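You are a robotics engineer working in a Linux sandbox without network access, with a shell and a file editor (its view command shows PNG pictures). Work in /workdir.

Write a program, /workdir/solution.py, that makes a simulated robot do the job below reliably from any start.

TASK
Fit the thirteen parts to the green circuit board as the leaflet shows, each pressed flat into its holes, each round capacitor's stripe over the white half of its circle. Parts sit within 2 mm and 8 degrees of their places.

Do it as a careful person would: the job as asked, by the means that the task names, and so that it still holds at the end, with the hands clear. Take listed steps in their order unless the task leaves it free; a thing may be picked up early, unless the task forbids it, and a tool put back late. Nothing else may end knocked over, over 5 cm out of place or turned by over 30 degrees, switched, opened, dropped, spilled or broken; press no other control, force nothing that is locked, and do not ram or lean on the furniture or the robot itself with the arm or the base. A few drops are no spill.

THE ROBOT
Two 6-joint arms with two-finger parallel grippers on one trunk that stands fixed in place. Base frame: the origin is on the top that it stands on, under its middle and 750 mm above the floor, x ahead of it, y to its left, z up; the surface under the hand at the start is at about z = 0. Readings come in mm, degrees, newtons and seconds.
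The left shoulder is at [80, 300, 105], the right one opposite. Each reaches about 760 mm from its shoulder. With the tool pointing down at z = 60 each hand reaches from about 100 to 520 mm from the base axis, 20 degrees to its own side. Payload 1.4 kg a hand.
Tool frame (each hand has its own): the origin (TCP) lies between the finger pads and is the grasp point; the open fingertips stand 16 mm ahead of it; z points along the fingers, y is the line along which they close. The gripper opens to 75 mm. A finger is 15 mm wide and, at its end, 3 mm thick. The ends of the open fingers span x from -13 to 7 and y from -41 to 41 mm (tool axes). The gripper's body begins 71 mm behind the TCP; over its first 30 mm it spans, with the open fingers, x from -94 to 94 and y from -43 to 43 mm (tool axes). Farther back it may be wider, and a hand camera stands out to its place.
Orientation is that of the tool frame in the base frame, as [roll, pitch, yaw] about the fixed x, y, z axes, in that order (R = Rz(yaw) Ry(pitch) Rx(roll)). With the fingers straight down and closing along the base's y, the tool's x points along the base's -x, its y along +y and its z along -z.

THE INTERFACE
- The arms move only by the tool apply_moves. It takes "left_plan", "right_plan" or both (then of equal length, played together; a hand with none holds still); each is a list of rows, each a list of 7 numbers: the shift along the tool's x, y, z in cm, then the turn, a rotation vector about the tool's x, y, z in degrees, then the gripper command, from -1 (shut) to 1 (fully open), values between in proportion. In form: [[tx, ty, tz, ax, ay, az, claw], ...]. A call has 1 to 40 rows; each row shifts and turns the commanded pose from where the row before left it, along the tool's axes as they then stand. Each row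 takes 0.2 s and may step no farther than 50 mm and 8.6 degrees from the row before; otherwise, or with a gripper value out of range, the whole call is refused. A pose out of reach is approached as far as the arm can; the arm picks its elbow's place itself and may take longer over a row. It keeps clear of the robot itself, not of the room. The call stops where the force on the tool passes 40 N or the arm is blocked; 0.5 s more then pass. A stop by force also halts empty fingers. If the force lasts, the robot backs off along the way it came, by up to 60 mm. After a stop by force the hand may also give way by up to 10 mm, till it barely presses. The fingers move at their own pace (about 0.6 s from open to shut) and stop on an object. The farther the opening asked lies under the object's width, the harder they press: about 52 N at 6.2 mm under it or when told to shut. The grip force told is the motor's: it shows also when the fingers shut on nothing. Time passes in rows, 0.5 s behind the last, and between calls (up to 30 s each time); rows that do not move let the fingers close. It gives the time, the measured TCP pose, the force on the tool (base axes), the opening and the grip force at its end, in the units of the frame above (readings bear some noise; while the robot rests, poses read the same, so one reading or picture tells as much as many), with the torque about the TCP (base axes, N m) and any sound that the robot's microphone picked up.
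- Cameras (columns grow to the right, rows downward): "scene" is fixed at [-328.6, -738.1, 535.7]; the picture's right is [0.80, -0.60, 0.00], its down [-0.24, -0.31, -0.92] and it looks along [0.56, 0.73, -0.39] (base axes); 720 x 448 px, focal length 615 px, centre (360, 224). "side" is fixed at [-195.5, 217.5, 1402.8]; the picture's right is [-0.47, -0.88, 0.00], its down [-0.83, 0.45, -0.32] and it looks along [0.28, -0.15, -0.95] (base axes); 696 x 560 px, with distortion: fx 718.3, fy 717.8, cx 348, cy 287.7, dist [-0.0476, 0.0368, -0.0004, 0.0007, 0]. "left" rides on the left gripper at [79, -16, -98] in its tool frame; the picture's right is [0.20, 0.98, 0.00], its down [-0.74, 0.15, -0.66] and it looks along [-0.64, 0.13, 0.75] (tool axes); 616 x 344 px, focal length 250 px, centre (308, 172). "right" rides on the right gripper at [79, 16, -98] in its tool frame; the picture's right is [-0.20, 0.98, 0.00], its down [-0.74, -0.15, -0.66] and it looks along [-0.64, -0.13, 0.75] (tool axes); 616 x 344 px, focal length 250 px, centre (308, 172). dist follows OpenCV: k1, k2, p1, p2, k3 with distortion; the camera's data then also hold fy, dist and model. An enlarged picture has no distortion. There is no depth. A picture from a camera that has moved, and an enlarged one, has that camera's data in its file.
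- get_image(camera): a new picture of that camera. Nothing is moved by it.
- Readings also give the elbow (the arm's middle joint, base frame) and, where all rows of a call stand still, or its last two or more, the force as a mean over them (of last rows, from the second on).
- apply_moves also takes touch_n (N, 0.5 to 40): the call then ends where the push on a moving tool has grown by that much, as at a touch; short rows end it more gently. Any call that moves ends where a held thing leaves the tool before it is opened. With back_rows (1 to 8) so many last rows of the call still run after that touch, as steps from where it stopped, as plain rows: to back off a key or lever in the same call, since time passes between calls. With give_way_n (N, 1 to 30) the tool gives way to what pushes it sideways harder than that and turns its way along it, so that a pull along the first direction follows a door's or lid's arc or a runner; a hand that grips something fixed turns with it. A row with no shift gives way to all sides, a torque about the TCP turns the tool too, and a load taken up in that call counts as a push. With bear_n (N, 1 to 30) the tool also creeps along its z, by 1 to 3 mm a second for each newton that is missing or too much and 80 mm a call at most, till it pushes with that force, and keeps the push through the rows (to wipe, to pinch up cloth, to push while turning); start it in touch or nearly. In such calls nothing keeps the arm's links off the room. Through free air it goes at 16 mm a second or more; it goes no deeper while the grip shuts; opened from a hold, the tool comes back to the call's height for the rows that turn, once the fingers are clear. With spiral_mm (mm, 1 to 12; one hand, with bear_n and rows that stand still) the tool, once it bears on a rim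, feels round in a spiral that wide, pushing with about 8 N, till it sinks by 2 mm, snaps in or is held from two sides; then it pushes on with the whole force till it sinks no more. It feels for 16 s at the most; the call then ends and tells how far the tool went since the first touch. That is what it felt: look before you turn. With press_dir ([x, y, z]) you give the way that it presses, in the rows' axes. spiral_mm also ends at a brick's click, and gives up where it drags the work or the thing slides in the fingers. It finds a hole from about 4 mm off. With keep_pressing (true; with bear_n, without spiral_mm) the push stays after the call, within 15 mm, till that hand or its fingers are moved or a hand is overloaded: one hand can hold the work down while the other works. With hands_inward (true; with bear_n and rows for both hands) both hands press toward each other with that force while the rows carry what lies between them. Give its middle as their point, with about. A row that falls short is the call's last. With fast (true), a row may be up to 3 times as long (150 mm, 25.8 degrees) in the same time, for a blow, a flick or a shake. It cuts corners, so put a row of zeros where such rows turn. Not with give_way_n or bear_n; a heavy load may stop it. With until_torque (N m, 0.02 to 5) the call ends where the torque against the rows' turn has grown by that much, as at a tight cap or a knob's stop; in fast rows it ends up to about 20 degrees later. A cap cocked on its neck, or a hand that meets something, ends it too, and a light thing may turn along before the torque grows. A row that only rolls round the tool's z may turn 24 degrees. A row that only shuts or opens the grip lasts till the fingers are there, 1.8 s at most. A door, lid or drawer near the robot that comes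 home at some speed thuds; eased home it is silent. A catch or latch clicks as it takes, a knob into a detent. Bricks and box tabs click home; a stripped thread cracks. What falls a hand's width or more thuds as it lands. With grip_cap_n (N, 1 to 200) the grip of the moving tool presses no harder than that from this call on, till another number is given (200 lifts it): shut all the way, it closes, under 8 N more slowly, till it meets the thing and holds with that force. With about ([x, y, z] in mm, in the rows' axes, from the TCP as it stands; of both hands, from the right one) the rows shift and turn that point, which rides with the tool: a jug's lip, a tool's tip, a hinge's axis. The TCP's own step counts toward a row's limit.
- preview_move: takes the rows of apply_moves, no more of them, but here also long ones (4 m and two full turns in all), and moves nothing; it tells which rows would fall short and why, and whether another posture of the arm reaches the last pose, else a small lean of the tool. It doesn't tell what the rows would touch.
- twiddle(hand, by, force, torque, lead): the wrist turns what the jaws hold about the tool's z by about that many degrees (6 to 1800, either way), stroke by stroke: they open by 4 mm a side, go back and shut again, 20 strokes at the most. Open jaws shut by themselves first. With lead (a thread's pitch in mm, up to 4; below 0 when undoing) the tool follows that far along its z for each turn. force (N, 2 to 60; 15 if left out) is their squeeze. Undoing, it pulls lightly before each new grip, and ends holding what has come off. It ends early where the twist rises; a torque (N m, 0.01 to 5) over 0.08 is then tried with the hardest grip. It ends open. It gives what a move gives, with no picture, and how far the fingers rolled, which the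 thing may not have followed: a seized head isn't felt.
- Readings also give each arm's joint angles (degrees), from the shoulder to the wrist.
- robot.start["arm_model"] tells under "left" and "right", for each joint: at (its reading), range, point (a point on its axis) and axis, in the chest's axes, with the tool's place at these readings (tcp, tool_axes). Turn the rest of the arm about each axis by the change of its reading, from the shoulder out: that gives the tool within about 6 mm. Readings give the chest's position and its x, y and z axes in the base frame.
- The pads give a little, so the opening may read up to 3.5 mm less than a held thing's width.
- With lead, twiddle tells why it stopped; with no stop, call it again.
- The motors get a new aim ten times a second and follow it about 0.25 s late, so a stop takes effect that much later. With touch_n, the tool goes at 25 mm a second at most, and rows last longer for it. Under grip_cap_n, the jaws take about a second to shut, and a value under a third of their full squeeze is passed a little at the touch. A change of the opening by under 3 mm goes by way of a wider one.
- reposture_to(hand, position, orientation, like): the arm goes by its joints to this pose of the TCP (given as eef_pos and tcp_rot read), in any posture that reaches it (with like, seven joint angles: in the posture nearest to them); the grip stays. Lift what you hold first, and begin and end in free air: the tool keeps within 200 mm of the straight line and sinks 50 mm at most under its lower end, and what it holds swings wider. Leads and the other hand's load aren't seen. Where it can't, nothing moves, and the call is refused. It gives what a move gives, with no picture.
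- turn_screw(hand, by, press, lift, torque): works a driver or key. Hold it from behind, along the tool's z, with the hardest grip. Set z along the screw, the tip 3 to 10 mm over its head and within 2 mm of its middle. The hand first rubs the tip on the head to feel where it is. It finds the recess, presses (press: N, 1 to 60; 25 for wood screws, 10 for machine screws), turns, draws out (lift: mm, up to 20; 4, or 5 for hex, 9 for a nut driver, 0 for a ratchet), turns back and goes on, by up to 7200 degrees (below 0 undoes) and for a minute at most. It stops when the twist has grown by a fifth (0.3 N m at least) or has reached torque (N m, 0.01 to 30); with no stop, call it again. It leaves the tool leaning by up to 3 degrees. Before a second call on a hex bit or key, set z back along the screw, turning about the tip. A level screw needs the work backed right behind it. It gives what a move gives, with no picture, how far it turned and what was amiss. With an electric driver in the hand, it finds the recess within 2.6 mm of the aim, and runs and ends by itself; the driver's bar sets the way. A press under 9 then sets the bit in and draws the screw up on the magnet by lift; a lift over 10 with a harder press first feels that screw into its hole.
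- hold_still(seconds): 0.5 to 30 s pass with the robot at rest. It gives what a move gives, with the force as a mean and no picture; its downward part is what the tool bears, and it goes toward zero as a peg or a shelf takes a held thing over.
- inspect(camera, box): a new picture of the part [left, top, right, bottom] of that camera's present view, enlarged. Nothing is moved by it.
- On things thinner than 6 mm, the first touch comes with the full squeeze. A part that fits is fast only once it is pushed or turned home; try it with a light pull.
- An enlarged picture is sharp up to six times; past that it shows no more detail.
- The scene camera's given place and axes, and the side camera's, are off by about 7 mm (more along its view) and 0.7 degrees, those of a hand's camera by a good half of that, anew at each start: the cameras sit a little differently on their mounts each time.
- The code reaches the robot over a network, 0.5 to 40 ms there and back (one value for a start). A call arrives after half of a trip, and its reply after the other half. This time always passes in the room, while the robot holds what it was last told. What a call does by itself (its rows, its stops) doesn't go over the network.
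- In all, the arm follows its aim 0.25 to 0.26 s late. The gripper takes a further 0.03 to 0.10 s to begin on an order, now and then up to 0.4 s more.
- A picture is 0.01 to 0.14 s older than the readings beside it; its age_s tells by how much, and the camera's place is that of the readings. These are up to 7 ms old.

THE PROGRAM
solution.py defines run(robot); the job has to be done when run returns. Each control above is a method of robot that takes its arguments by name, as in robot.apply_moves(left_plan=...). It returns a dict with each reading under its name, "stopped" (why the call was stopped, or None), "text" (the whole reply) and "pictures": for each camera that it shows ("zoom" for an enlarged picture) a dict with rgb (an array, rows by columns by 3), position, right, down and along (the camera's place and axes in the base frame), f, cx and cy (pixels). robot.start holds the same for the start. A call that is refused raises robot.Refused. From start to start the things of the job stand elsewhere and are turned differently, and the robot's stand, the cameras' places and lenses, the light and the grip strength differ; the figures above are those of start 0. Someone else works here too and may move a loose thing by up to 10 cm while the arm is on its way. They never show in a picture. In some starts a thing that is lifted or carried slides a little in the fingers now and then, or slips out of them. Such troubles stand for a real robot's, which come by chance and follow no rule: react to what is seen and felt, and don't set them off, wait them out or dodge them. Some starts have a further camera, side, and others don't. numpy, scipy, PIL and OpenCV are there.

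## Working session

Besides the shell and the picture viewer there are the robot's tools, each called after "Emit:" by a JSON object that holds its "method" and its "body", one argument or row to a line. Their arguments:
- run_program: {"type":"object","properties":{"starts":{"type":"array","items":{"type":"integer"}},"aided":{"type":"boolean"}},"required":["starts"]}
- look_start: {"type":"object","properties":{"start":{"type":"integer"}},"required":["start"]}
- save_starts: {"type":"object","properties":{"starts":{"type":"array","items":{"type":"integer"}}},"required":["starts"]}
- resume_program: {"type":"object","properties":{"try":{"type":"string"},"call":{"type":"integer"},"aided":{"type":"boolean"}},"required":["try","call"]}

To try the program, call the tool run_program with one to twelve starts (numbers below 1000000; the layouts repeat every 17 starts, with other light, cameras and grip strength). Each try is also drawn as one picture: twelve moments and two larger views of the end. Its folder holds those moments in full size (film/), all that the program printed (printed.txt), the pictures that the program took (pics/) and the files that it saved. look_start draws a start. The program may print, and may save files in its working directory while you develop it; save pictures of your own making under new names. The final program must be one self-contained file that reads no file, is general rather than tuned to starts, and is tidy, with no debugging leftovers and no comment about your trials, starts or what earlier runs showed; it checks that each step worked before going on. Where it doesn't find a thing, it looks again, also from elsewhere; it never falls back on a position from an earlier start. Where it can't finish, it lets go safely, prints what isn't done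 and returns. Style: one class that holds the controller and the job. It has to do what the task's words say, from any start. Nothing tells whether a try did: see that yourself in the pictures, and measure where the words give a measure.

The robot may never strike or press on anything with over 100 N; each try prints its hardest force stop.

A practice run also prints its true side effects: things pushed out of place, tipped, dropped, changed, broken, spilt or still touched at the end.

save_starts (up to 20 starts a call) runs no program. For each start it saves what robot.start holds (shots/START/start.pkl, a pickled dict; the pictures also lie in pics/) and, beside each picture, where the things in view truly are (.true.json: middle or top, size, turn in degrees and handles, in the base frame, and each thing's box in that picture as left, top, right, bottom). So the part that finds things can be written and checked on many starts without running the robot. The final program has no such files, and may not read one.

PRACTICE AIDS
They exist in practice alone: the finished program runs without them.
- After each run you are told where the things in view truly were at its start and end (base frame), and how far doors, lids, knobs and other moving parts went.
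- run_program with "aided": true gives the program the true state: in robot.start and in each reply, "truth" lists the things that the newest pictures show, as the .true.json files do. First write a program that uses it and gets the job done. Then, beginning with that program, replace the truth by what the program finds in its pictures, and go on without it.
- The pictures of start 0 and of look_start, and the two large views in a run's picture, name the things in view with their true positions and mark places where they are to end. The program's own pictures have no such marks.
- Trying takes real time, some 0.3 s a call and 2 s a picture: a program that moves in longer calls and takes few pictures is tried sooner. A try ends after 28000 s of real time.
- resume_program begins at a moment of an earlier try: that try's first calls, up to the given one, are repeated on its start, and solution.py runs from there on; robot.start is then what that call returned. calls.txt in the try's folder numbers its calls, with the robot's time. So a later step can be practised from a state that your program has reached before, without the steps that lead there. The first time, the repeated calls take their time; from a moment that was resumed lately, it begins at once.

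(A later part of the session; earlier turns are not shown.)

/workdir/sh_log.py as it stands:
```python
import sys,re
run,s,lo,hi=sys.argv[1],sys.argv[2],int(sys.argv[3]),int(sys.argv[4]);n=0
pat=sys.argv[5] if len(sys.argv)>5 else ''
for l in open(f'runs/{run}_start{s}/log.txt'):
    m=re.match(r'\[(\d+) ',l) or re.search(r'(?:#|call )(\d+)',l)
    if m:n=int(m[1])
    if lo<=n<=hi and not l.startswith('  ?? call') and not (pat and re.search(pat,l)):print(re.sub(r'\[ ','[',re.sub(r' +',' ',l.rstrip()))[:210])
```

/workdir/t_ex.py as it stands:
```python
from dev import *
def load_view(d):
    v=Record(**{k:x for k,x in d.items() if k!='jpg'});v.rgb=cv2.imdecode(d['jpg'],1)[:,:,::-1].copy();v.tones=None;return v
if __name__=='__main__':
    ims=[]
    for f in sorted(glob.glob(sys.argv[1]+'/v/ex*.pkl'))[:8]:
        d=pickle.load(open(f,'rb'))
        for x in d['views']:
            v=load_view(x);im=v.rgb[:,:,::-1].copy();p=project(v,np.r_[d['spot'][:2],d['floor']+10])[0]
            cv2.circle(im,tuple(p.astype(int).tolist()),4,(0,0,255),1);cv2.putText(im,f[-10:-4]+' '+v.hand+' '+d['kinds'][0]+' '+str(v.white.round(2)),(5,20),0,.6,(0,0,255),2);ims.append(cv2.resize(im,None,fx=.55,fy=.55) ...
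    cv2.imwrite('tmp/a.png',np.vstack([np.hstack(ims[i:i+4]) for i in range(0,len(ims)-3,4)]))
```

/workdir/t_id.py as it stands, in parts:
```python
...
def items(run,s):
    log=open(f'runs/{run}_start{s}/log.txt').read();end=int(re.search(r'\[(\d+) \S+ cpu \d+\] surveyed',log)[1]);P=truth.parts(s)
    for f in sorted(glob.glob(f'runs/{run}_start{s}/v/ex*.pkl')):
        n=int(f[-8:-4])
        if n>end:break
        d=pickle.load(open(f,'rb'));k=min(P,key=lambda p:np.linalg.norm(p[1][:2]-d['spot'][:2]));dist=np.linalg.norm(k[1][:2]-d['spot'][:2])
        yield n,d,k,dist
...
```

```bash
cd /workdir; export OMP_NUM_THREADS=1; python3 sh_log.py 029 176 380 470 'examine|trail' | head -75
```

```text
 #380 fit [-0.04 -1.83 1.04 0.28 0.24 -0.48] sup 0.28 col 0.35 len 106 swell 0.4
 across failed the terminal doesn't show from the side
 line_up calls 32 miss 1.00 way 4.9 bias [-0.13 -0.02 -0.14 -0.11 -0.07 -0.07]
 press 5.0 kin [-0.06 -0.58 2.49] [-1.01 0.34 -0.57] F [1.8, 0.2, 8.2]
 #383 fit [-0.3 0.11 -0.18 1.08 -1.77 0.36] sup 0.47 col 0.46 len 103 swell -0.4
 #383 fit [-0.34 0.1 -0.12 1.07 -1.8 0.33] sup 0.47 col 0.46 len 103 swell -0.3
 #384 fit [-0.1 -0.23 -0.02 -0.28 -0.4 -0.21] sup 0.33 col 0.71 len 108 swell 1.5
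 across depth 0.24 side 0.07 turn [-0.33 -0.15 -0.03]
 seat: off [1.82 -0.04 2.57] turn [-0.11 -2.85 -0.58] unsure 0.3 out
 #388 fit [-0.83 0.42 -0.53 -0.48 -7.82 0.1 ] sup 0.48 col 0.53 len 103 swell 0.5
 #388 fit [-1. 0.24 -0.61 0.41 -8.94 0.49] sup 0.48 col 0.58 len 101 swell -0.2
 #389 fit [-0.43 0.36 -0.47 -0.53 -1.31 -1.83] sup 0.59 col 0.85 len 109 swell -2.3
 across depth -0.43 side 0.48 turn [0.37 -2.39 -0.06]
 #392 fit [-0.46 0.46 -0.25 -0.29 -3.52 -0.16] sup 0.50 col 0.53 len 98 swell -0.6
 #392 fit [-0.55 0.43 -0.19 -0.22 -3.79 -0.02] sup 0.50 col 0.57 len 98 swell -0.5
 #393 fit [-0.02 -0.39 0.21 0.21 -0.96 0.13] sup 0.71 col 0.84 len 109 swell -1.8
 across depth 0.40 side 0.06 turn [0.07 -0.33 -0.83]
 #396 fit [1.23 0.25 0.9 0.63 7.28 0.59] sup 0.62 col 0.50 len 102 swell -0.2
 #397 fit [-0.51 0.18 -0.47 -0.54 -0.59 -0.91] sup 0.39 col 0.79 len 122 swell -1.7
 across depth -0.35 side 0.26 turn [-0.42 -0.1 -0.27]
 #400 fit [0.42 0.28 0.31 0.31 3.4 0.25] sup 0.48 col 0.41 len 105 swell 0.8
 #400 fit [-1.21 0.36 -0.7 0.01 -7.09 -0.01] sup 0.56 col 0.53 len 98 swell -0.3
 #401 fit [0.12 -1.64 0.91 -0.52 -0.36 0.12] sup 0.67 col 0.87 len 106 swell -1.5
 across depth 1.82 side 0.01 turn [0.42 0.29 -0.66]
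 #406 fit [0.63 0.24 0.47 -0.06 2.65 0.38] sup 0.57 col 0.56 len 93 swell -0.2
 #407 fit [-0.72 1. -0.93 0.46 -1.28 -2.1 ] sup 0.66 col 0.91 len 119 swell -1.5
 across depth -1.43 side 0.37 turn [-1.31 -0.45 -0.34]
 #412 fit [-0.52 0.28 -0.32 0.1 -2.71 0.6 ] sup 0.53 col 0.52 len 96 swell -0.3
 #413 fit [-0.09 0.33 -0.14 0.06 -0.43 -0.13] sup 0.70 col 0.85 len 117 swell -1.4
 across depth -0.38 side 0.01 turn [0.03 -0.13 -0.29]
 #418 fit [0.57 0.25 0.43 0.59 3.53 0.8 ] sup 0.58 col 0.51 len 100 swell 0.1
 #419 fit [-0.28 0.11 -0.24 0.2 -1.39 -1.01] sup 0.61 col 0.90 len 122 swell -1.5
 across depth -0.19 side 0.22 turn [-0.85 -0.02 -0.38]
 #426 fit [0.87 0.29 0.63 0.48 6.64 -0.1 ] sup 0.54 col 0.61 len 105 swell 0.4
 #427 fit [-0.36 -0.43 -0.19 0.5 0.66 -0.84] sup 0.32 col 0.80 len 119 swell -0.4
 across depth 0.09 side 0.21 turn [-0.21 1.02 0.11]
 #432 fit [0.35 0.09 0.24 1.17 2.11 0.09] sup 0.46 col 0.37 len 102 swell 0.3
 #432 fit [0.37 0.04 0.19 1.36 2.12 0.25] sup 0.47 col 0.38 len 103 swell 0.3
 #433 fit [-0.2 -0.24 -0.13 0.06 0.31 0.09] sup 0.29 col 0.63 len 118 swell 1.1
 across depth 0.05 side 0.15 turn [-0.55 0.59 -0.19]
 line_up calls 44 miss 1.46 way 4.3 bias [-0.12 -0.29 -0.18 0.01 -0.16 -0.13]
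 press 5.0 kin [0.4 0.75 3.01] [1.53 0.67 -0.02] F [1.5, -2.1, 8.5]
 #436 fit [0.21 0.1 0.16 1.08 1.32 0.64] sup 0.61 col 0.62 len 103 swell -0.3
 #437 fit [0.37 -3.05 1.8 -0.4 0.3 -0.42] sup 0.32 col 0.66 len 113 swell 1.2
 across depth 3.60 side 0.12 turn [-0.01 0.18 0.25]
 seat: off [-0.42 -0.1 -0.21] turn [0.17 3.09 0.02] unsure 0.3 HOME
 press 14.0 kin [-0.41 0.1 -0.78] [0.91 0.03 0.24] F [-2.0, -2.5, 14.6]
 #439 fit [-0.17 -0.19 -0.16 0.7 -0.41 0.25] sup 0.63 col 0.59 len 95 swell 1.0
 #440 fit [0.14 0.06 0.06 0.32 -0.32 -0.43] sup 0.41 col 0.61 len 110 swell 0.5
 across depth -0.04 side 0.07 turn [-0.16 -0.25 0.04]
 seat: off [-0.09 -0.03 -0.34] turn [0.39 0.28 0.32] unsure 0.3 HOME
 press 23.0 kin [-2.19 0.24 -3.92] [-0.09 0.55 0.41] F [0.1, -0.8, 21.1]
 #442 fit [-0.06 -0.16 -0.08 0.71 -0. 0.2 ] sup 0.66 col 0.55 len 94 swell 1.1
 #442 board right [-0.03 2.63 3.36 0.7 0.17 -0.23] sup 0.81 len 417 dist 143
 #443 fit [0.09 0.12 0. 0.19 -0.49 -0.2 ] sup 0.42 col 0.59 len 109 swell 0.3
 across depth -0.14 side 0.03 turn [-0.1 -0.05 0.01]
 seat: off [-0.06 -0.06 -0.36] turn [0.25 0.1 0.24] unsure 0.3 HOME
[446 531s cpu 44] measure
 TROUBLE Trouble the board's print doesn't show @ ['advance', 'verify', 'measure', 'measure', 'register', 'register']
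[455 544s cpu 45] measure
 TROUBLE Trouble the board's print doesn't show @ ['advance', 'verify', 'measure', 'measure', 'register', 'register']
[461 549s cpu 45] measure
 TROUBLE Trouble the board's print doesn't show @ ['advance', 'verify', 'measure', 'measure', 'register', 'register']
[467 553s cpu 45] measure
 TROUBLE Trouble the board's print doesn't show @ ['advance', 'verify', 'measure', 'measure', 'register', 'register']
```

```bash
cd /workdir; export OMP_NUM_THREADS=1; python3 sh_log.py 029 176 300 362 'examine|trail' | head -60; cat src/c_parts.py; cat t_v.py
```

```text
[308 381s cpu 35] surveyed, lacking [] oddments 3
 plan left cost 6.8 at [122. 23. 6.] up [-1. 0.02 -0.01] tip [1.8 -0. -1.7] lean 21 open 30
[308 381s cpu 37] pick
 #313 fit [-0.93 0.48 0.65 -0.66 0.64 0.37] sup 0.80 col 0.70 len 139 swell -0.5
 land [1.25 -0.71 0.55 0.62 -0.03 -0.25] room 0 F [-0.1, -0.4, 1.7]
 grasp opening 14.8 of 16.0 force 56
 #318 fit [0.55 -0.11 0.41 -0.4 -0.07 -0.3 ] sup 0.80 col 0.66 len 116 swell -0.0
[318 398s cpu 37] hand_over left cost 5.0 taken tip [0.7 0. 9.5] z [-0.34 0. -0.94]
 #322 fit [-0.02 -0.13 0. -0.25 -0.07 -0.24] sup 0.79 col 0.61 len 115 swell 0.0
 #325 fit [0.1 -2.48 0.01 0.15 0.58 -0.39] sup 0.62 col 0.57 len 125 swell -0.1
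 #327 fit [0.83 -1.84 -0.34 -0.38 0.88 0.52] sup 0.60 col 0.49 len 116 swell 0.2
 land [0.48 1.6 -0.76 -0.13 0.26 0.01] room 2 F [-1.3, -2.7, 1.8]
 land [-0.57 0.08 0.7 0.03 -0.05 0.34] room 2 F [-1.9, -2.3, 1.2]
 grasp opening 14.8 of 16.0 force 58
 #336 fit [-0.43 0.65 -0.52 -0.46 -1.3 -1.25] sup 0.68 col 0.42 len 99 swell 0.4
[336 428s cpu 38] insert right tip [0.5 -0.6 8.3] z [-0.36 -0.01 -0.93]
 #342 fit [0.1 0.65 0.17 -0.68 0.75 -0.93] sup 0.57 col 0.46 len 99 swell -0.9
 #344 fit [-0.19 0.51 -0.07 0.09 -0.88 -0.57] sup 0.57 col 0.51 len 99 swell -0.2
 lookouts 70 [0.73 0.71 0.7 ]
 #347 fit [-0. 0.53 0.07 -0.12 -0.1 -0.25] sup 0.54 col 0.44 len 98 swell -0.3
 #348 fit [0.07 -0.88 0.34 0.08 -0.23 0.23] sup 0.67 col 0.87 len 114 swell -1.4
 across depth 0.88 side 0.13 turn [-0.18 0.13 -0.48]
 #359 fit [0.89 0.32 0.66 0.29 5.22 0.33] sup 0.55 col 0.53 len 101 swell -0.0
 #360 fit [-0.49 -0.01 -0.37 -0.26 -1.04 -2.02] sup 0.59 col 0.85 len 120 swell -2.0
 across depth -0.19 side 0.34 turn [-1.14 -0.22 -0.08]


# ---------------------------------------------------------------- the parts and the fingers

# For each kind: the size of its body, its pins, the paint that marks it out, and whether it is round.
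# A part's origin is the middle of its underside; fitted, its axes are the board's.
KINDS = {"terminal": ((12, 16, 15), ((-2, -3.8), (-2, 3.8)), "green", False),
         "inlet": ((16, 24, 15), ((5, -4.3), (5, 4.3)), "dark", False),
         "varistor": ((8, 18, 20), ((0, -3.8), (0, 3.8)), "blue", False),
         "film capacitor": ((10, 26, 19), ((0, -11), (0, 11)), "yellow", False),
         "coil": ((13.2, 13.2, 22), ((-3, 0), (3, 0)), "copper", True),
         "choke": ((24, 18, 23.5), ((-6.5, -5), (6.5, -5), (-6.5, 5), (6.5, 5)), "copper", False),
         "small capacitor": ((12.6, 12.6, 25), ((-2.5, 0), (2.5, 0)), "green", True),
         "transformer": ((36, 38, 30), ((-8, 15), (8, 15), (-13, -15), (13, -15)), "yellow", False),
         "large capacitor": ((25, 25, 32), ((-5, 0), (5, 0)), "dark", True),
         "silver heat sink": ((36, 14, 32), ((-14, 1), (14, 1), (0, -4.6)), "metal", False),
         "black heat sink": ((36, 14, 32), ((-14, 1), (14, 1), (0, -4.6)), "dark", False)}
STRIPE = 36.0


def capacitor_model(radius, height, disc, sleeve, stripe, legs):
    """A can with a crimped rim and a bright lid, its stripe toward -x."""
    can = [(radius - 0.55, 2.75), (radius, 3.6), (radius, height - 0.75), (radius - 0.75, height)]
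    rim = [(radius - 0.75, 0.0), (radius, 0.75), (radius, 2.0), (radius - 0.55, 2.75)]
    pieces = [piece(lathe(can), sleeve), piece(lathe(rim), sleeve, crease=0.0),
              piece(lathe([(disc, height - 1), (disc, height + 0.15)]), "light", 1.2, 1.2, False)]
    marks = []
    for out in axis_rot(2, [180 - STRIPE, 180 + STRIPE])[:, :, 0]:
        side, lid = out * (radius + 0.1), UP * (height + 0.1)
        marks += [mark(side + 3.8 * UP, side + (height - 0.8) * UP, out), mark(lid + disc * out, lid + (radius - 0.8) * out, UP)]
    model = build_model(pieces + legs, marks)
    x, y, z = model.spots[:, :3].T
    out = np.hypot(x, y)
    model.spots[(x < -out * np.cos(np.radians(STRIPE))) & (out > disc) & (z > 0.2), 7] = PAINTS.index(stripe)
    return model


def part_model(name):
    """What a kind of part looks like."""
    legs, paint = pins(*KINDS[name][1]), KINDS[name][2]
    if name == "small capacitor":
        return capacitor_model(6.4, 25.2, 4.0, paint, "cream", legs)
    if name == "large capacitor":
        return capacitor_model(12.5, 32.1, 7.8, paint, "light", legs)
    if name == "film capacitor":
        pieces = [piece(bevelled(5.02, 13.05, (0, 19.35), 0.8), paint)]
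    elif name == "varistor":
        pieces = [piece(bevelled(4.02, 9.04, (0, 20.35), 0.8), paint)]
    elif name == "terminal":
        pieces = [piece(bevelled(6.04, 8.05, (0, 15.3), 0.8), paint)]
        for y in (-3.83, 3.83):
            pieces += [piece(lathe([(2.5, 14.5), (2.5, 15.6)], (-2, y, 0), sides=12), "metal", 1.2, 1.2, False),
                       piece(corners((5, 6.15), (y - 2.2, y + 2.2), (2.5, 8.1)), "dark", 1.2, 1.2, False)]
    elif name == "inlet":
        pieces = [piece(bevelled((-1, 8.03), 12.05, (0, 15.2), 0.5), paint),
                  piece(bevelled((-8.03, -1), 12.05, (0, 15.2), 0.25), paint),
                  piece(corners((-8.1, -7), 10.1, (3.0, 13.0)), paint, 0.7, 0.7, False)]
        pieces += [piece(corners((3, 8.25), (y - 1.45, y + 1.45), (0, 15.4)), "metal", 1.2, 0.3, False) for y in (-4.3, 4.3)]
    elif name == "choke":
        pieces = [piece(bevelled(12.03, 9.03, (0, 3.2), 0.3), "dark"), piece(bevelled(12.1, 2.5, (20.5, 23.55), 0.3), "dark")]
        pieces += [piece(corners((x - 0.5, x + 0.5), 9, (3.2, 20.4)), "dark", 0.7, 0.2) for x in (-8.8, 0, 8.8)]
        pieces += [piece(lathe([(8.1, x - 3.9), (8.1, x + 3.9)], (0, 0, 11.8), 0, 24), paint) for x in (-4.4, 4.4)]
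        pieces += [piece(corners((x - 1.2, x + 1.2), 2.5, (3.2, 20.5)), "dark", 0.7, 0.3) for x in (-10.7, 10.7)]
    elif name == "transformer":
        pieces = [piece(bevelled(17, 19, (0, 4.8), 0.4), "dark"), piece(bevelled(18, 13, (4.8, 30.1), 1.2), paint),
                  piece(np.r_[corners(11.1, 12.4, (7, 26.8)), corners(6.5, 17.6, (10, 24))], paint, 0.4, 0.0),
                  piece(lathe([(2.8, 29), (2.8, 30.3)], (-12, -9.25, 0), sides=16), "red", 3.0, 3.0, False)]
    elif name == "coil":
        pieces = [piece(lathe([(6.15, 0), (6.55, 0.4), (6.55, 2.7)]), "dark"),
                  piece(lathe([(6.5, 2.7), (6.5, 18.7)]), paint, crease=0.1),
                  piece(lathe([(4.1, 18.7), (4.1, 21.35), (3.6, 21.85)], sides=24), "dark")]
    else:
        pieces = [piece(bevelled(18, (-2.2, 0.6), (0, 32.15), 0.2), paint), piece(bevelled(7.8, (-6.9, -2.2), (4, 24.2), 0.3), "dark"),
                  piece(lathe([(2.6, -7.9), (2.6, -6.9)], (0, 0, 19.4), 1, 16), "metal", hides=False)]
        pieces += [piece(corners((x - 0.6, x + 0.6), (0.6, 6.85), (0, 32.15)), paint, 0.5, 0.15) for x in np.linspace(-17.4, 17.4, 7)]
        pieces += [piece(corners((x - 0.5, x + 0.5), (-4.9, -4.3), (0, 4)), "metal", 0.4, 0.0, False) for x in (-5.4, 0, 5.4)]
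    return build_model(pieces + legs)


def resting_poses(cloud, weight_at):
    """The poses in which a convex body stays put on a level floor."""
    hull = ConvexHull(cloud)
    poses = []
    for plane in np.unique(hull.equations.round(4), axis=0):
        face = cloud[np.abs(cloud @ plane[:3] + plane[3]) < 0.02]
        axis = np.cross(plane[:3], -UP)
        tilt = np.degrees(np.arccos(np.clip(-plane[2], -1, 1)))
        T = pose(rot(tilt * (unit(axis) if np.linalg.norm(axis) > 1e-6 else np.array([1.0, 0, 0]))), [0, 0, -plane[3]])
        outline = cv2.convexHull(carry(T, face)[:, :2].astype(np.float32))
        if cv2.pointPolygonTest(outline, tuple(carry(T, [weight_at])[0, :2]), True) > 0.3:
            poses.append(T)
    return np.array(poses)


def build_kind(name):
    size, places, paint, is_round = KINDS[name]
    size = np.array(size, float)
    centre = np.array([0, 0, size[2] / 2])
    flips = [(0, 0, 0), (180, 0, 0)] + ([] if is_round else [(0, 180, 0), (0, 0, 180)])
    twins = twist([(0, 0, 0) + f for f in flips])
    if is_round:
        twins = (twins[:, None] @ pose(axis_rot(2, np.arange(0, 360, 10.0)))).reshape(-1, 4, 4)
        body = lathe([(size[0] / 2, 0), (size[0] / 2, size[2])], sides=12)
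    else:
        body = corners(size[0] / 2, size[1] / 2, (0, size[2]))
        for axis in range(3):
            if abs(size[axis - 1] - size[axis - 2]) < 2.5:
                twins = np.concatenate([twins, twins @ turn(90 * np.eye(3)[axis])])
    tips = np.array([(x, y, -PIN_LENGTH) for x, y in places])
    rests = resting_poses(np.r_[body, tips], centre)
    if name == "large capacitor":
        rests = np.concatenate([rests, [shift(0, 0, PIN_LENGTH)] * 4])
    low, high = np.r_[-size[:2] / 2, -PIN_LENGTH], size * (0.5, 0.5, 1)
    cells = np.ceil((high - low) / 14).astype(int)
    middles = low + (np.indices(cells).reshape(3, -1).T + 0.5) * (high - low) / cells
    balls = np.c_[middles, np.full(len(middles), 0.42 * np.linalg.norm((high - low) / cells))]
    either_way = name in ("film capacitor", "varistor", "coil", "choke")
    model = part_model(name)
    legs = Record(edges=np.concatenate([mark(tip * (1, 1, 0.1), tip * (1, 1, 0.95), -UP) for tip in tips]), middle=np.zeros(3),
                  line_width=1.0, swell=1e-3, body=model.body, layers=())
    return Record(name=name, size=size, centre=centre, paint=paint, round=is_round, striped=is_round and not either_way,
                  body=body, tips=tips, balls=balls, model=model, legs=legs, twins=shift(centre) @ twins @ shift(-centre),
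                  rests=np.concatenate([rests, [np.eye(4)]]), symmetries=pose(axis_rot(2, [0.0, 180.0][:1 + either_way])))


# Cuts through a finger from its tip back: z, least and most x, and y of its inner and outer face beyond half the opening.
FINGER = np.array([(16.0, -4.6, 7.0, 0.0, 1.8), (0.2, -19.0, 7.3, 0.05, 4.4), (-13.0, -29.4, 7.4, 0.7, 6.6),
                   (-31.0, -47.8, 7.6, 1.8, 14.0), (-44.0, -69.0, 7.8, 2.6, 20.0), (-53.0, -94.0, 8.0, 3.2, 24.0),
                   (-70.0, -94.0, 8.0, 4.0, 24.0)])
OPEN = 75.0


def finger_points(width, side, cuts):
    return np.array([(x, side * (width / 2 + y), z) for z, *spans in FINGER[cuts] for x in spans[:2] for y in spans[2:]])


@lru_cache(maxsize=None)
def finger_screen(width):
    """The fingers and the gripper's body as convex bodies in the tool frame."""
    bodies = [finger_points(width, side, cuts) for side in (-1, 1) for cuts in ([0, 1, 2], [2, 3], [3, 4, 5, 6])]
    return bundle([faces_of(b) for b in bodies + [corners((-94, 7), 43, (-95, -62))]])
from t_ex import *
KS={}
def kind_of(n):
    if n not in KS:KS[n]=build_kind(n)
    return KS[n]
def getv(run,s,n):
    d=pickle.load(open(f'runs/{run}_start{s}/v/{n:04d}.pkl','rb'));v=load_view(d);v.k=kind_of(d['kind']);return v
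def tile(v,T,label,S=270,draw=True,pad=1.25):
    im=overlay(v.k.model,T,v,S=S,pad=pad,draw=draw);cv2.putText(im,label,(3,14),0,.45,(0,255,255),1);return im
if __name__=='__main__':
    ims=[]
    for a in sys.argv[2:]:
        s,n=map(int,a.split(':'));v=getv(sys.argv[1],s,n);T=v.fit if v.fit is not None else v.guess
        ims+=[tile(v,T,a,draw=False),tile(v,T,v.kind)]
    mont(ims,'tmp/a.png',4 if len(ims)<=16 else 6)
```

```bash
cd /workdir; export OMP_NUM_THREADS=1; grep -n "examine.*terminal" runs/029_start176/log.txt | head -3; python3 t_v.py 029 176:313 176:318 176:325 176:336 176:348 176:437 176:442 176:443
```

```text
15:[287 353s cpu 31] examine [123.  21.   0.] terminal [120.  22.   6.] up [-1.    0.02 -0.01] sup 0.70 col 0.86 score 158 lead 52.8
```

View /workdir/tmp/a.png

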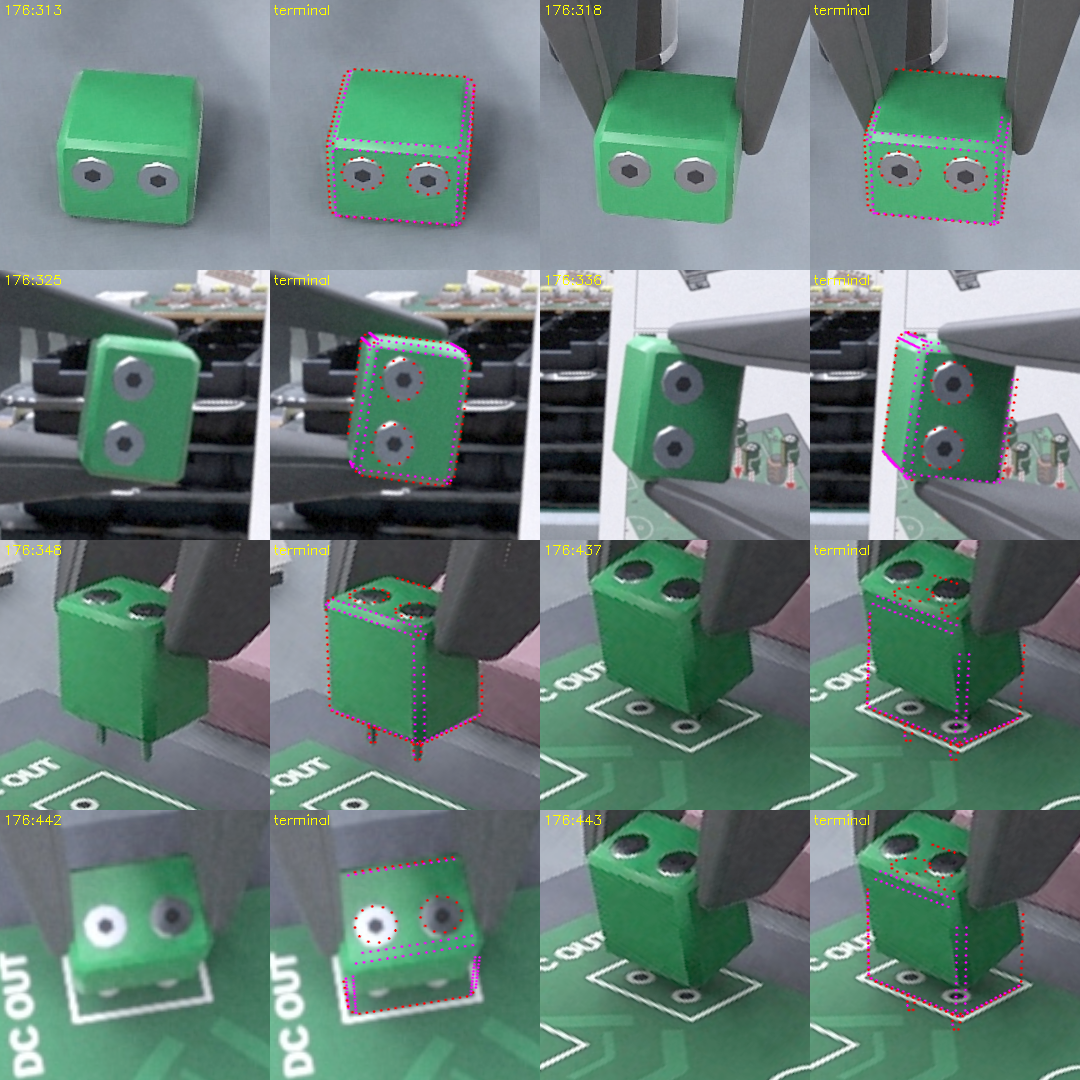

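```bash
cd /workdir; export OMP_NUM_THREADS=1; cat src/e_search.py
```

```text
# ---------------------------------------------------------------- searching for a model's pose

def ramp(x, low, high):
    return np.clip((x - low) / (high - low), 0, 1)


def grey_tint(rgb):
    """The tint that a camera gives to grey things."""
    pixels = rgb[::4, ::4].reshape(-1, 3) + 3.0
    tints = pixels / pixels.mean(1, keepdims=True)
    return np.median(tints[np.ptp(tints, axis=1) < 0.35], axis=0)


def paint_odds(rgb, white, level):
    """For each paint, how much each pixel's colour speaks for it, from -1 to 1.

    white is the bench's tint in this camera, level its brightness in this picture.
    """
    hue, tint, value = cv2.split(cv2.cvtColor((rgb.astype(np.float32) + 3) / white.astype(np.float32), cv2.COLOR_RGB2HSV))
    bright = value / level

    def coloured(middle, half, least, full):
        return ramp(np.abs(wrap(hue - middle)), half + 10, half) * ramp(tint, least, full)

    grey = ramp(tint, 0.42, 0.25)
    glare = ramp(rgb.min(-1), 200, 235)
    odds = {"dark": grey * (1.7 * ramp(bright, 0.9, 0.4) + 0.3) - 1,
            "metal": grey * (1 + 0.3 * ramp(bright, 1.1, 1.4)) - 1,
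            "light": grey * (0.4 + 0.6 * ramp(bright, 0.4, 0.8) + 0.6 * ramp(bright, 1.0, 1.4)) - 1,
            "yellow": np.maximum(2 * coloured(52, 14, 0.1, 0.3), 1.2 * glare) - 1,
            "blue": 2 * coloured(208, 12, 0.2, 0.4) - 1,
            "green": 2 * coloured(132, 25, 0.12, 0.3) - 1,
            "cream": np.maximum(2 * coloured(50, 16, 0.1, 0.22), glare) - 1,
            "copper": 2 * coloured(20, 12, 0.2, 0.4) - 1,
            "red": 2 * coloured(358, 10, 0.3, 0.5) - 1}
    return np.stack([odds[name] for name in PAINTS], -1).astype(np.float32)


def close_up(view, centre, half, grain=0.25):
    """A square cut from a view, aimed at a point and so many mm to the pixel there."""
    eye = view.camera[:3, 3]
    along = unit(centre - eye)
    right = unit(np.cross(view.camera[:3, 1], along))
    size = 2 * int(half / grain)
    cut = Record(camera=pose(np.stack([right, np.cross(along, right), along], 1), eye),
                 f=np.linalg.norm(centre - eye) / grain, centre=np.full(2, size / 2 - 0.5))
    lens = [np.array([[v.f, 0, v.centre[0]], [0, v.f, v.centre[1]], [0, 0, 1]]) for v in (view, cut)]
    warp = lens[0] @ view.camera[:3, :3].T @ cut.camera[:3, :3] @ np.linalg.inv(lens[1])
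    flags = cv2.INTER_LINEAR | cv2.WARP_INVERSE_MAP
    cut.rgb, cut.tones = (cv2.warpPerspective(a, warp, (size, size), flags=flags, borderMode=cv2.BORDER_REPLICATE)
                          for a in (view.rgb, tones(view)))
    steps = np.linspace(-half, half, 48)
    grid = centre + (steps[:, None, None] * cut.camera[:3, 1] + steps[:, None] * right).reshape(-1, 3)
    valid = (in_picture(view, project(view, grid)[0]) & unscreened(view, grid)).reshape(48, 48).astype(np.uint8)
    cut.valid = cv2.resize(cv2.erode(valid, np.ones((3, 3))), (size, size), interpolation=cv2.INTER_NEAREST).astype(np.float32)
    return cut


def cue_maps(view, centre, half):
    """Coarse maps of edge directions and of paints around a point."""
    cut = close_up(view, centre, half)
    gx, gy = (cv2.Sobel(cut.tones, cv2.CV_32F, *d, scale=0.25) for d in ((1, 0), (0, 1)))
    field = np.dstack([(gx * gx - gy * gy).sum(-1), 2 * (gx * gy).sum(-1)])
    field *= (cut.valid / (np.linalg.norm(field, axis=-1) + 2 * EDGE_STEP ** 2))[..., None]
    size = (len(field) // 2,) * 2
    field, rgb, valid = (cv2.resize(a, size, interpolation=cv2.INTER_AREA) for a in (field, cut.rgb, cut.valid))
    value = (rgb / view.white).max(-1)
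    grey = (valid > 0.5) & ((rgb / view.white).min(-1) > 0.8 * value)
    level = np.percentile(value[grey], 65) if grey.sum() > 50 else np.median(value)
    paints = paint_odds(rgb, view.white, level) * valid[..., None]
    lines = []
    for blur in (3.2, 1.6):
        spread = cv2.GaussianBlur(field, (0, 0), blur) * (1.7 * blur)
        spread /= np.maximum(np.linalg.norm(spread, axis=-1, keepdims=True), 1)
        lines.append(np.dstack([spread, valid]))
    return Record(camera=cut.camera, f=cut.f / 2, centre=np.full(2, size[0] / 2 - 0.5), size=size[0], lines=lines,
                  paints=paints, soft_paints=cv2.blur(paints, (5, 5)))


def spiral_directions(count):
    k = np.arange(count) + 0.5
    z, a = 1 - 2 * k / count, k * np.pi * (3 - 5 ** 0.5)
    return np.c_[np.sqrt(1 - z * z) * np.cos(a), np.sqrt(1 - z * z) * np.sin(a), z]


OUTLOOKS = spiral_directions(140).astype(np.float32)
PAINT_WORTH = 0.12


def sketches(model):
    """For each way to look at a model, a few points that stand for its edges and faces."""
    if model.sketches is None:
        def spread(weight, count):
            return np.searchsorted(np.cumsum(weight), (np.arange(count) + 0.5) * weight.sum() / count)

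        rows = []
        for outlook in OUTLOOKS:
            points, along, weight = seen_edges(model, model.middle + 170 * outlook)
            spots, area, paint = seen_spots(model, model.middle + 170 * outlook)
            e, s = spread(weight, 48), spread(area, 32)
            rows.append((np.r_[points[e] - model.middle, spots[s] - model.middle, along[e]].T, weight.sum(), area.sum(), paint[s]))
        columns = [np.array(c) for c in zip(*rows)]
        model.sketches = Record(points=columns[0].astype(np.float32), length=columns[1], area=columns[2], paint=columns[3])
    return model.sketches


def rough_scores(model, turns, middles, maps, level):
    """How well many poses of a model, given by their turns and middles, fit the coarse maps."""
    sketch = sketches(model)
    total = np.zeros(len(turns))
    for m in maps:
        R = (m.camera[:3, :3].T @ turns).astype(np.float32)
        t = ((middles - m.camera[:3, 3]) @ m.camera[:3, :3]).astype(np.float32)
        outlook = np.argmin(np.einsum("ni,nij->nj", t, R) @ OUTLOOKS.T, axis=1)
        local = R @ sketch.points[outlook]
        points = local[:, :, :80] + t[:, :, None]
        pixels = np.clip(points[:, :2] * (np.float32(m.f) / points[:, 2:]) + np.float32(m.size / 2), 0, m.size - 1).astype(np.int32)
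        index = pixels[:, 1] * m.size + pixels[:, 0]
        dx, dy = local[:, 0, 80:], local[:, 1, 80:]
        line = m.lines[level].reshape(-1, 3).take(index[:, :48], axis=0)
        fit = (line[..., 0] * (dy * dy - dx * dx) - 2 * line[..., 1] * dx * dy) / (dx * dx + dy * dy + 1e-3) - 0.25 * line[..., 2]
        paint = m.soft_paints.ravel().take(index[:, 48:] * len(PAINTS) + sketch.paint[outlook])
        total += fit.mean(1) * sketch.length[outlook] + PAINT_WORTH * paint.mean(1) * sketch.area[outlook]
    return total


def climb(model, turns, middles, maps, rng, keep=6, swing=12.0):
    """Improve the best of many trial poses by random steps; gives the best few that differ, and their scores."""
    scores = rough_scores(model, turns, middles, maps, 0)
    for count, level, size in ((40, 0, 1.0), (30, 0, 0.7), (20, 1, 0.45), (12, 1, 0.3), (keep, 1, 0.0)):
        order, chosen = np.argsort(-scores)[:400], []
        while len(order) and len(chosen) < count:
            k = order[0]
            chosen.append(k)
            near = angle_between(turns[order], turns[k]) < 1.2 * swing
            order = order[~(near & (np.linalg.norm(middles[order] - middles[k], axis=1) < 4))]
        turns, middles, scores = turns[chosen], middles[chosen], scores[chosen]
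        if size:
            steps = rng.normal(size=(len(chosen), 28, 6)) * size * rng.uniform(0.2, 1, (len(chosen), 28, 1))
            steps[:, 0] = 0
            turns = (rot(steps[..., 3:] * swing) @ turns[:, None]).reshape(-1, 3, 3)
            middles = (steps[..., :3] * 3 + middles[:, None]).reshape(-1, 3)
            scores = rough_scores(model, turns, middles, maps, level)
    return pose(turns, middles - turns @ model.middle), scores


def best_slide(model, T, view, cues, doubt):
    """The sideways shift at which a model fits a view's coarse maps best."""
    steps = np.linspace(-3, 3, 21) * doubt
    grid = np.stack(np.meshgrid(steps, steps), -1).reshape(-1, 2)
    middles = carry(T, [model.middle]) + grid @ view.camera[:3, :2].T
    scores = rough_scores(model, np.tile(T[:3, :3], (len(grid), 1, 1)), middles, [cues], 1)
    return grid[np.argmax(scores - 1.5 * ((grid / doubt) ** 2).sum(1))]


def paint_score(model, fit, maps):
    """The colours' evidence for a fitted pose, and the area that it rests on."""
    total = seen = 0.0
    for m, slide in zip(maps, fit.slides):
        spots, area, paint = seen_spots(model, carry(inv(fit.pose), [m.camera[:3, 3]])[0])
        pixels = project(m, carry(fit.pose, spots) + m.camera[:3, :2] @ slide)[0]
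        x, y = np.clip(np.round(pixels), 0, m.size - 1).astype(int).T
        total += m.paints[y, x, paint] @ (area * np.where(paint == PAINTS.index("red"), 4, 1))
        seen += m.lines[0][y, x, 2] @ area
    return total, max(seen, 1.0)


def polish(model, T, views, maps, stages, prior=None, slides=None):
    if slides is None:
        slides = np.array([best_slide(model, T, view, cues, view.doubt) for view, cues in zip(views, maps)])
    fit = refine(model, T, views, stages, prior, slides)
    if fit:
        total, seen = paint_score(model, fit, maps)
        fit.colour, fit.score = total / seen, fit.evidence + PAINT_WORTH * total
    return fit


def best_fit(fits):
    return max(filter(None, fits), key=lambda fit: fit.score, default=None)


def settle_twins(kind, fit, views, maps):
    """Try the poses in which a part's body looks alike, and keep the best; its lead tells how clear that is."""
    model = kind.model
    poses = fit.pose @ kind.twins
    if kind.round:
        scores = rough_scores(model, poses[:, :3, :3], carry(poses, [model.middle])[:, 0], maps, 1).reshape(2, -1)
        peaks = (scores >= np.roll(scores, 1, 1)) & (scores >= np.roll(scores, -1, 1))
        poses = poses.reshape(2, -1, 4, 4)[np.arange(2)[:, None], np.argsort(np.where(peaks, -scores, 1e9))[:, :3]].reshape(-1, 4, 4)
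    fits = [fit] + [polish(model, T, views, maps, WIDE[2:] + FINE[:1], slides=fit.slides) for T in poses]
    best = best_fit(fits)
    rival = best_fit(f for f in fits if f and angle_between(f.pose, best.pose @ kind.symmetries).min() > 25)
    lead = best.score - (rival.score if rival else 0)
    best = polish(model, best.pose, views, maps, FINE, slides=best.slides)
    if best:
        best.lead = lead
    return best


def rough_poses(kind, maps, centre, floor, rng, doubt=4.0, count=2400):
    """Likely poses of a part that lies about a point, most of them at rest on a floor of that height."""
    rests = kind.rests[rng.integers(len(kind.rests), size=count)]
    middles = centre + doubt * rng.normal(size=(count, 3))
    middles[:, 2] = floor + carry(rests, [kind.model.middle])[:, 0, 2]
    turns = axis_rot(2, rng.uniform(0, 360, count)) @ rests[:, :3, :3]
    askew = count // 3
    turns[:askew] = rot(22 * rng.normal(size=(askew, 3))) @ turns[:askew]
    middles[:askew, 2] += rng.uniform(0, 10, askew)
    return climb(kind.model, turns, middles, maps, rng)


def find_pose(kind, views, maps, poses):
    fit = best_fit(polish(kind.model, T, views, maps, WIDE[1:] + FINE[:1]) for T in poses)
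    return fit and settle_twins(kind, fit, views, maps)


def improve(kind, fit, views, maps, rng):
    """Start anew from poses strewn about a middling fit, for as long as that finds better ones."""
    for _ in range(4):
        if not 0.28 < fit.support < 0.62:
            break
        middle = carry(fit.pose, [kind.model.middle])[0]
        poses = shift(middle) @ twist(rng.normal(size=(14, 6)) * (2.5, 2.5, 2.5, 5, 5, 5)) @ shift(-middle) @ fit.pose
        former, fit = fit, best_fit([fit, find_pose(kind, views, maps, poses)])
        if fit.score < former.score + 5:
            break
    return fit


def settle_roll(kind, fit, views, maps):
    """Try a round part's fit at every roll about its axis, and keep the best."""
    covariance = doubts(fit.pose, (0.5, 0.5, 0.5), (2, 2, 15))
    poses = fit.pose @ pose(axis_rot(2, np.arange(0, 360 / len(kind.symmetries), 15)))
    return best_fit(polish(kind.model, T, views, maps, FINE[:1] + FINE, belief(T, covariance), fit.slides) for T in poses)


def pin_roll(kind, view, P):
    """How far a round part is rolled from the pose P, by the bright lines that its pins make in a view, and the weight of that."""
    body = follow_part(kind, Record(**{**vars(view), "doubt": 1e-3}), P, doubts(P, (2.5, 2.5, 2.5), (0.7, 0.7, 0.01)), 7)
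    if not convincing(body):
        return 0.0, 0.0
    prior = belief(body.pose, doubts(P, (0.01, 0.01, 0.01), (0.01, 0.01, 12)))
    fit = refine(kind.legs, body.pose, [Record(**{**vars(view), "doubt": 0.4})], ((1.2, 0.6, 0.3), (1.0, 0.3, 0.15)), prior)
    if not fit or fit.support < 0.55:
        return 0.0, 0.0
    return rotvec(inv(P) @ fit.pose)[2], 1 / (0.8 + (P[:3, 2] @ fit.spread[3:, 3:] @ P[:3, 2] / 9) ** 2)


def convincing(fit, least=0.44):
    """Whether a fit shows a part that was expected there."""
    return bool(fit) and fit.support + 0.2 * max(fit.colour, 0) > least


def follow_part(kind, view, P, covariance, search):
    """The best fit of a part in one view, near a pose P that is known with a covariance."""
    model, prior = kind.model, belief(P, covariance)
    maps = [cue_maps(view, carry(P, [model.middle])[0], model.radius + search + 3)]
    slid = shift(view.camera[:3, :2] @ best_slide(model, P, view, maps[0], search / 3)) @ P
    starts = ((P, FINE[:1] + FINE), (P, WIDE + FINE), (slid, WIDE[1:] + FINE))
    fits = [polish(model, T, [view], maps, stages, prior, np.zeros((1, 2))) for T, stages in starts]
    for fit in filter(None, fits):
        change = np.r_[(carry(fit.pose, [model.middle]) - carry(P, [model.middle]))[0], rotvec(fit.pose @ inv(P))]
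        fit.score -= 0.5 * change @ prior[1] @ change
    return best_fit(fits)
```

```bash
cd /workdir; cat > t_ac.py <<'E'
import re,glob,sys,collections,numpy as np
D=collections.defaultdict(list);L=collections.defaultdict(list)
for run in sys.argv[1:]:
  for f in glob.glob(f'runs/{run}_start*/log.txt'):
    s=f.split('start')[1].split('/')[0];kind=None;fits=[];first=True
    for l in open(f):
        m=re.search(r'========= (.*)',l)
        if m:kind=m[1]
        if '] insert' in l:first=True
        m=re.search(r'#(\d+) fit \[(.*)\] sup (\S+) col (\S+)',l)
        if m:fits.append((int(m[1]),float(m[3]),float(m[4]),np.array(m[2].split(),float)))
        m=re.search(r'across depth (\S+) side (\S+)',l)
        if m:
            own=[x for x in fits if x[0]==fits[-1][0]-1][-1]
            if not first:D[kind].append((fits[-1][1],own[1],float(m[1]),own[3][4],s,fits[-1][0]))
            first=False
        if 'across failed' in l:D[kind].append((0,0,0,0,s,fits[-1][0]))
        m=re.search(r'line_up calls (\d+) miss (\S+)',l)
        if m:L[kind].append((int(m[1]),float(m[2])))
for k,v in D.items():
    a=np.array([x[:4] for x in v]);ok=a[:,0]>0;a=a[ok];l=np.array(L[k])
    print('%-17s n %3d fail %2d side sup'%(k,len(v),(~ok).sum()),np.percentile(a[:,0],(5,25,50)).round(2),'own',np.percentile(a[:,1],(5,50)).round(2),'|depth|',np.percentile(abs(a[:,2]),(50,90,99)).round(2),'|tilt|',np.percentile(abs(a[:,3]),(50,90,99)).round(1),'lineup',np.percentile(l[:,0],(50,90,100)),'big',[f'{x[4]}:{x[5]}' for x in v if abs(x[2])>1.3][:8])
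E
python3 t_ac.py 027 029
```

```text
terminal          n  63 fail  4 side sup [0.32 0.49 0.56] own [0.5 0.6] |depth| [0.14 0.6  2.57] |tilt| [0.9 5.1 8. ] lineup [12.  30.4 44. ] big ['176:401', '176:407', '176:437']
inlet             n  73 fail  0 side sup [0.49 0.52 0.56] own [0.48 0.55] |depth| [0.2  0.57 0.76] |tilt| [0.8 4.  6.5] lineup [10.  20.2 30. ] big []
varistor          n  39 fail  0 side sup [0.51 0.6  0.63] own [0.56 0.64] |depth| [0.16 0.36 0.63] |tilt| [0.4 1.2 2.8] lineup [12. 18. 24.] big []
film capacitor    n  45 fail  1 side sup [0.61 0.63 0.68] own [0.57 0.64] |depth| [0.18 0.66 1.3 ] |tilt| [0.2 0.6 1.5] lineup [11.  19.8 30. ] big ['179:1420']
coil              n  31 fail  0 side sup [0.6  0.66 0.69] own [0.63 0.72] |depth| [0.08 0.19 0.48] |tilt| [0.4 0.8 1.1] lineup [10.  15.8 24. ] big []
choke             n  41 fail  0 side sup [0.45 0.5  0.55] own [0.52 0.56] |depth| [0.22 0.43 0.67] |tilt| [0.4 1.4 1.9] lineup [11.  18.8 22. ] big []
small capacitor   n 149 fail  0 side sup [0.52 0.57 0.62] own [0.55 0.74] |depth| [0.12 0.37 0.89] |tilt| [0.2 0.6 1.4] lineup [12. 18. 32.] big []
transformer       n  14 fail  0 side sup [0.54 0.57 0.62] own [0.52 0.63] |depth| [0.16 0.52 1.  ] |tilt| [0.1 0.2 0.2] lineup [10. 16. 20.] big []
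large capacitor   n  25 fail  0 side sup [0.58 0.68 0.69] own [0.65 0.77] |depth| [0.18 0.39 0.5 ] |tilt| [0.1 0.2 0.4] lineup [12.  17.6 20. ] big []
silver heat sink  n  30 fail  0 side sup [0.45 0.49 0.52] own [0.49 0.54] |depth| [0.26 0.66 1.  ] |tilt| [0.5 1.3 1.5] lineup [12.  19.8 20. ] big []
black heat sink   n  22 fail  0 side sup [0.5  0.53 0.58] own [0.47 0.57] |depth| [0.22 0.52 0.56] |tilt| [0.4 1.3 1.5] lineup [12. 16. 20.] big []
```

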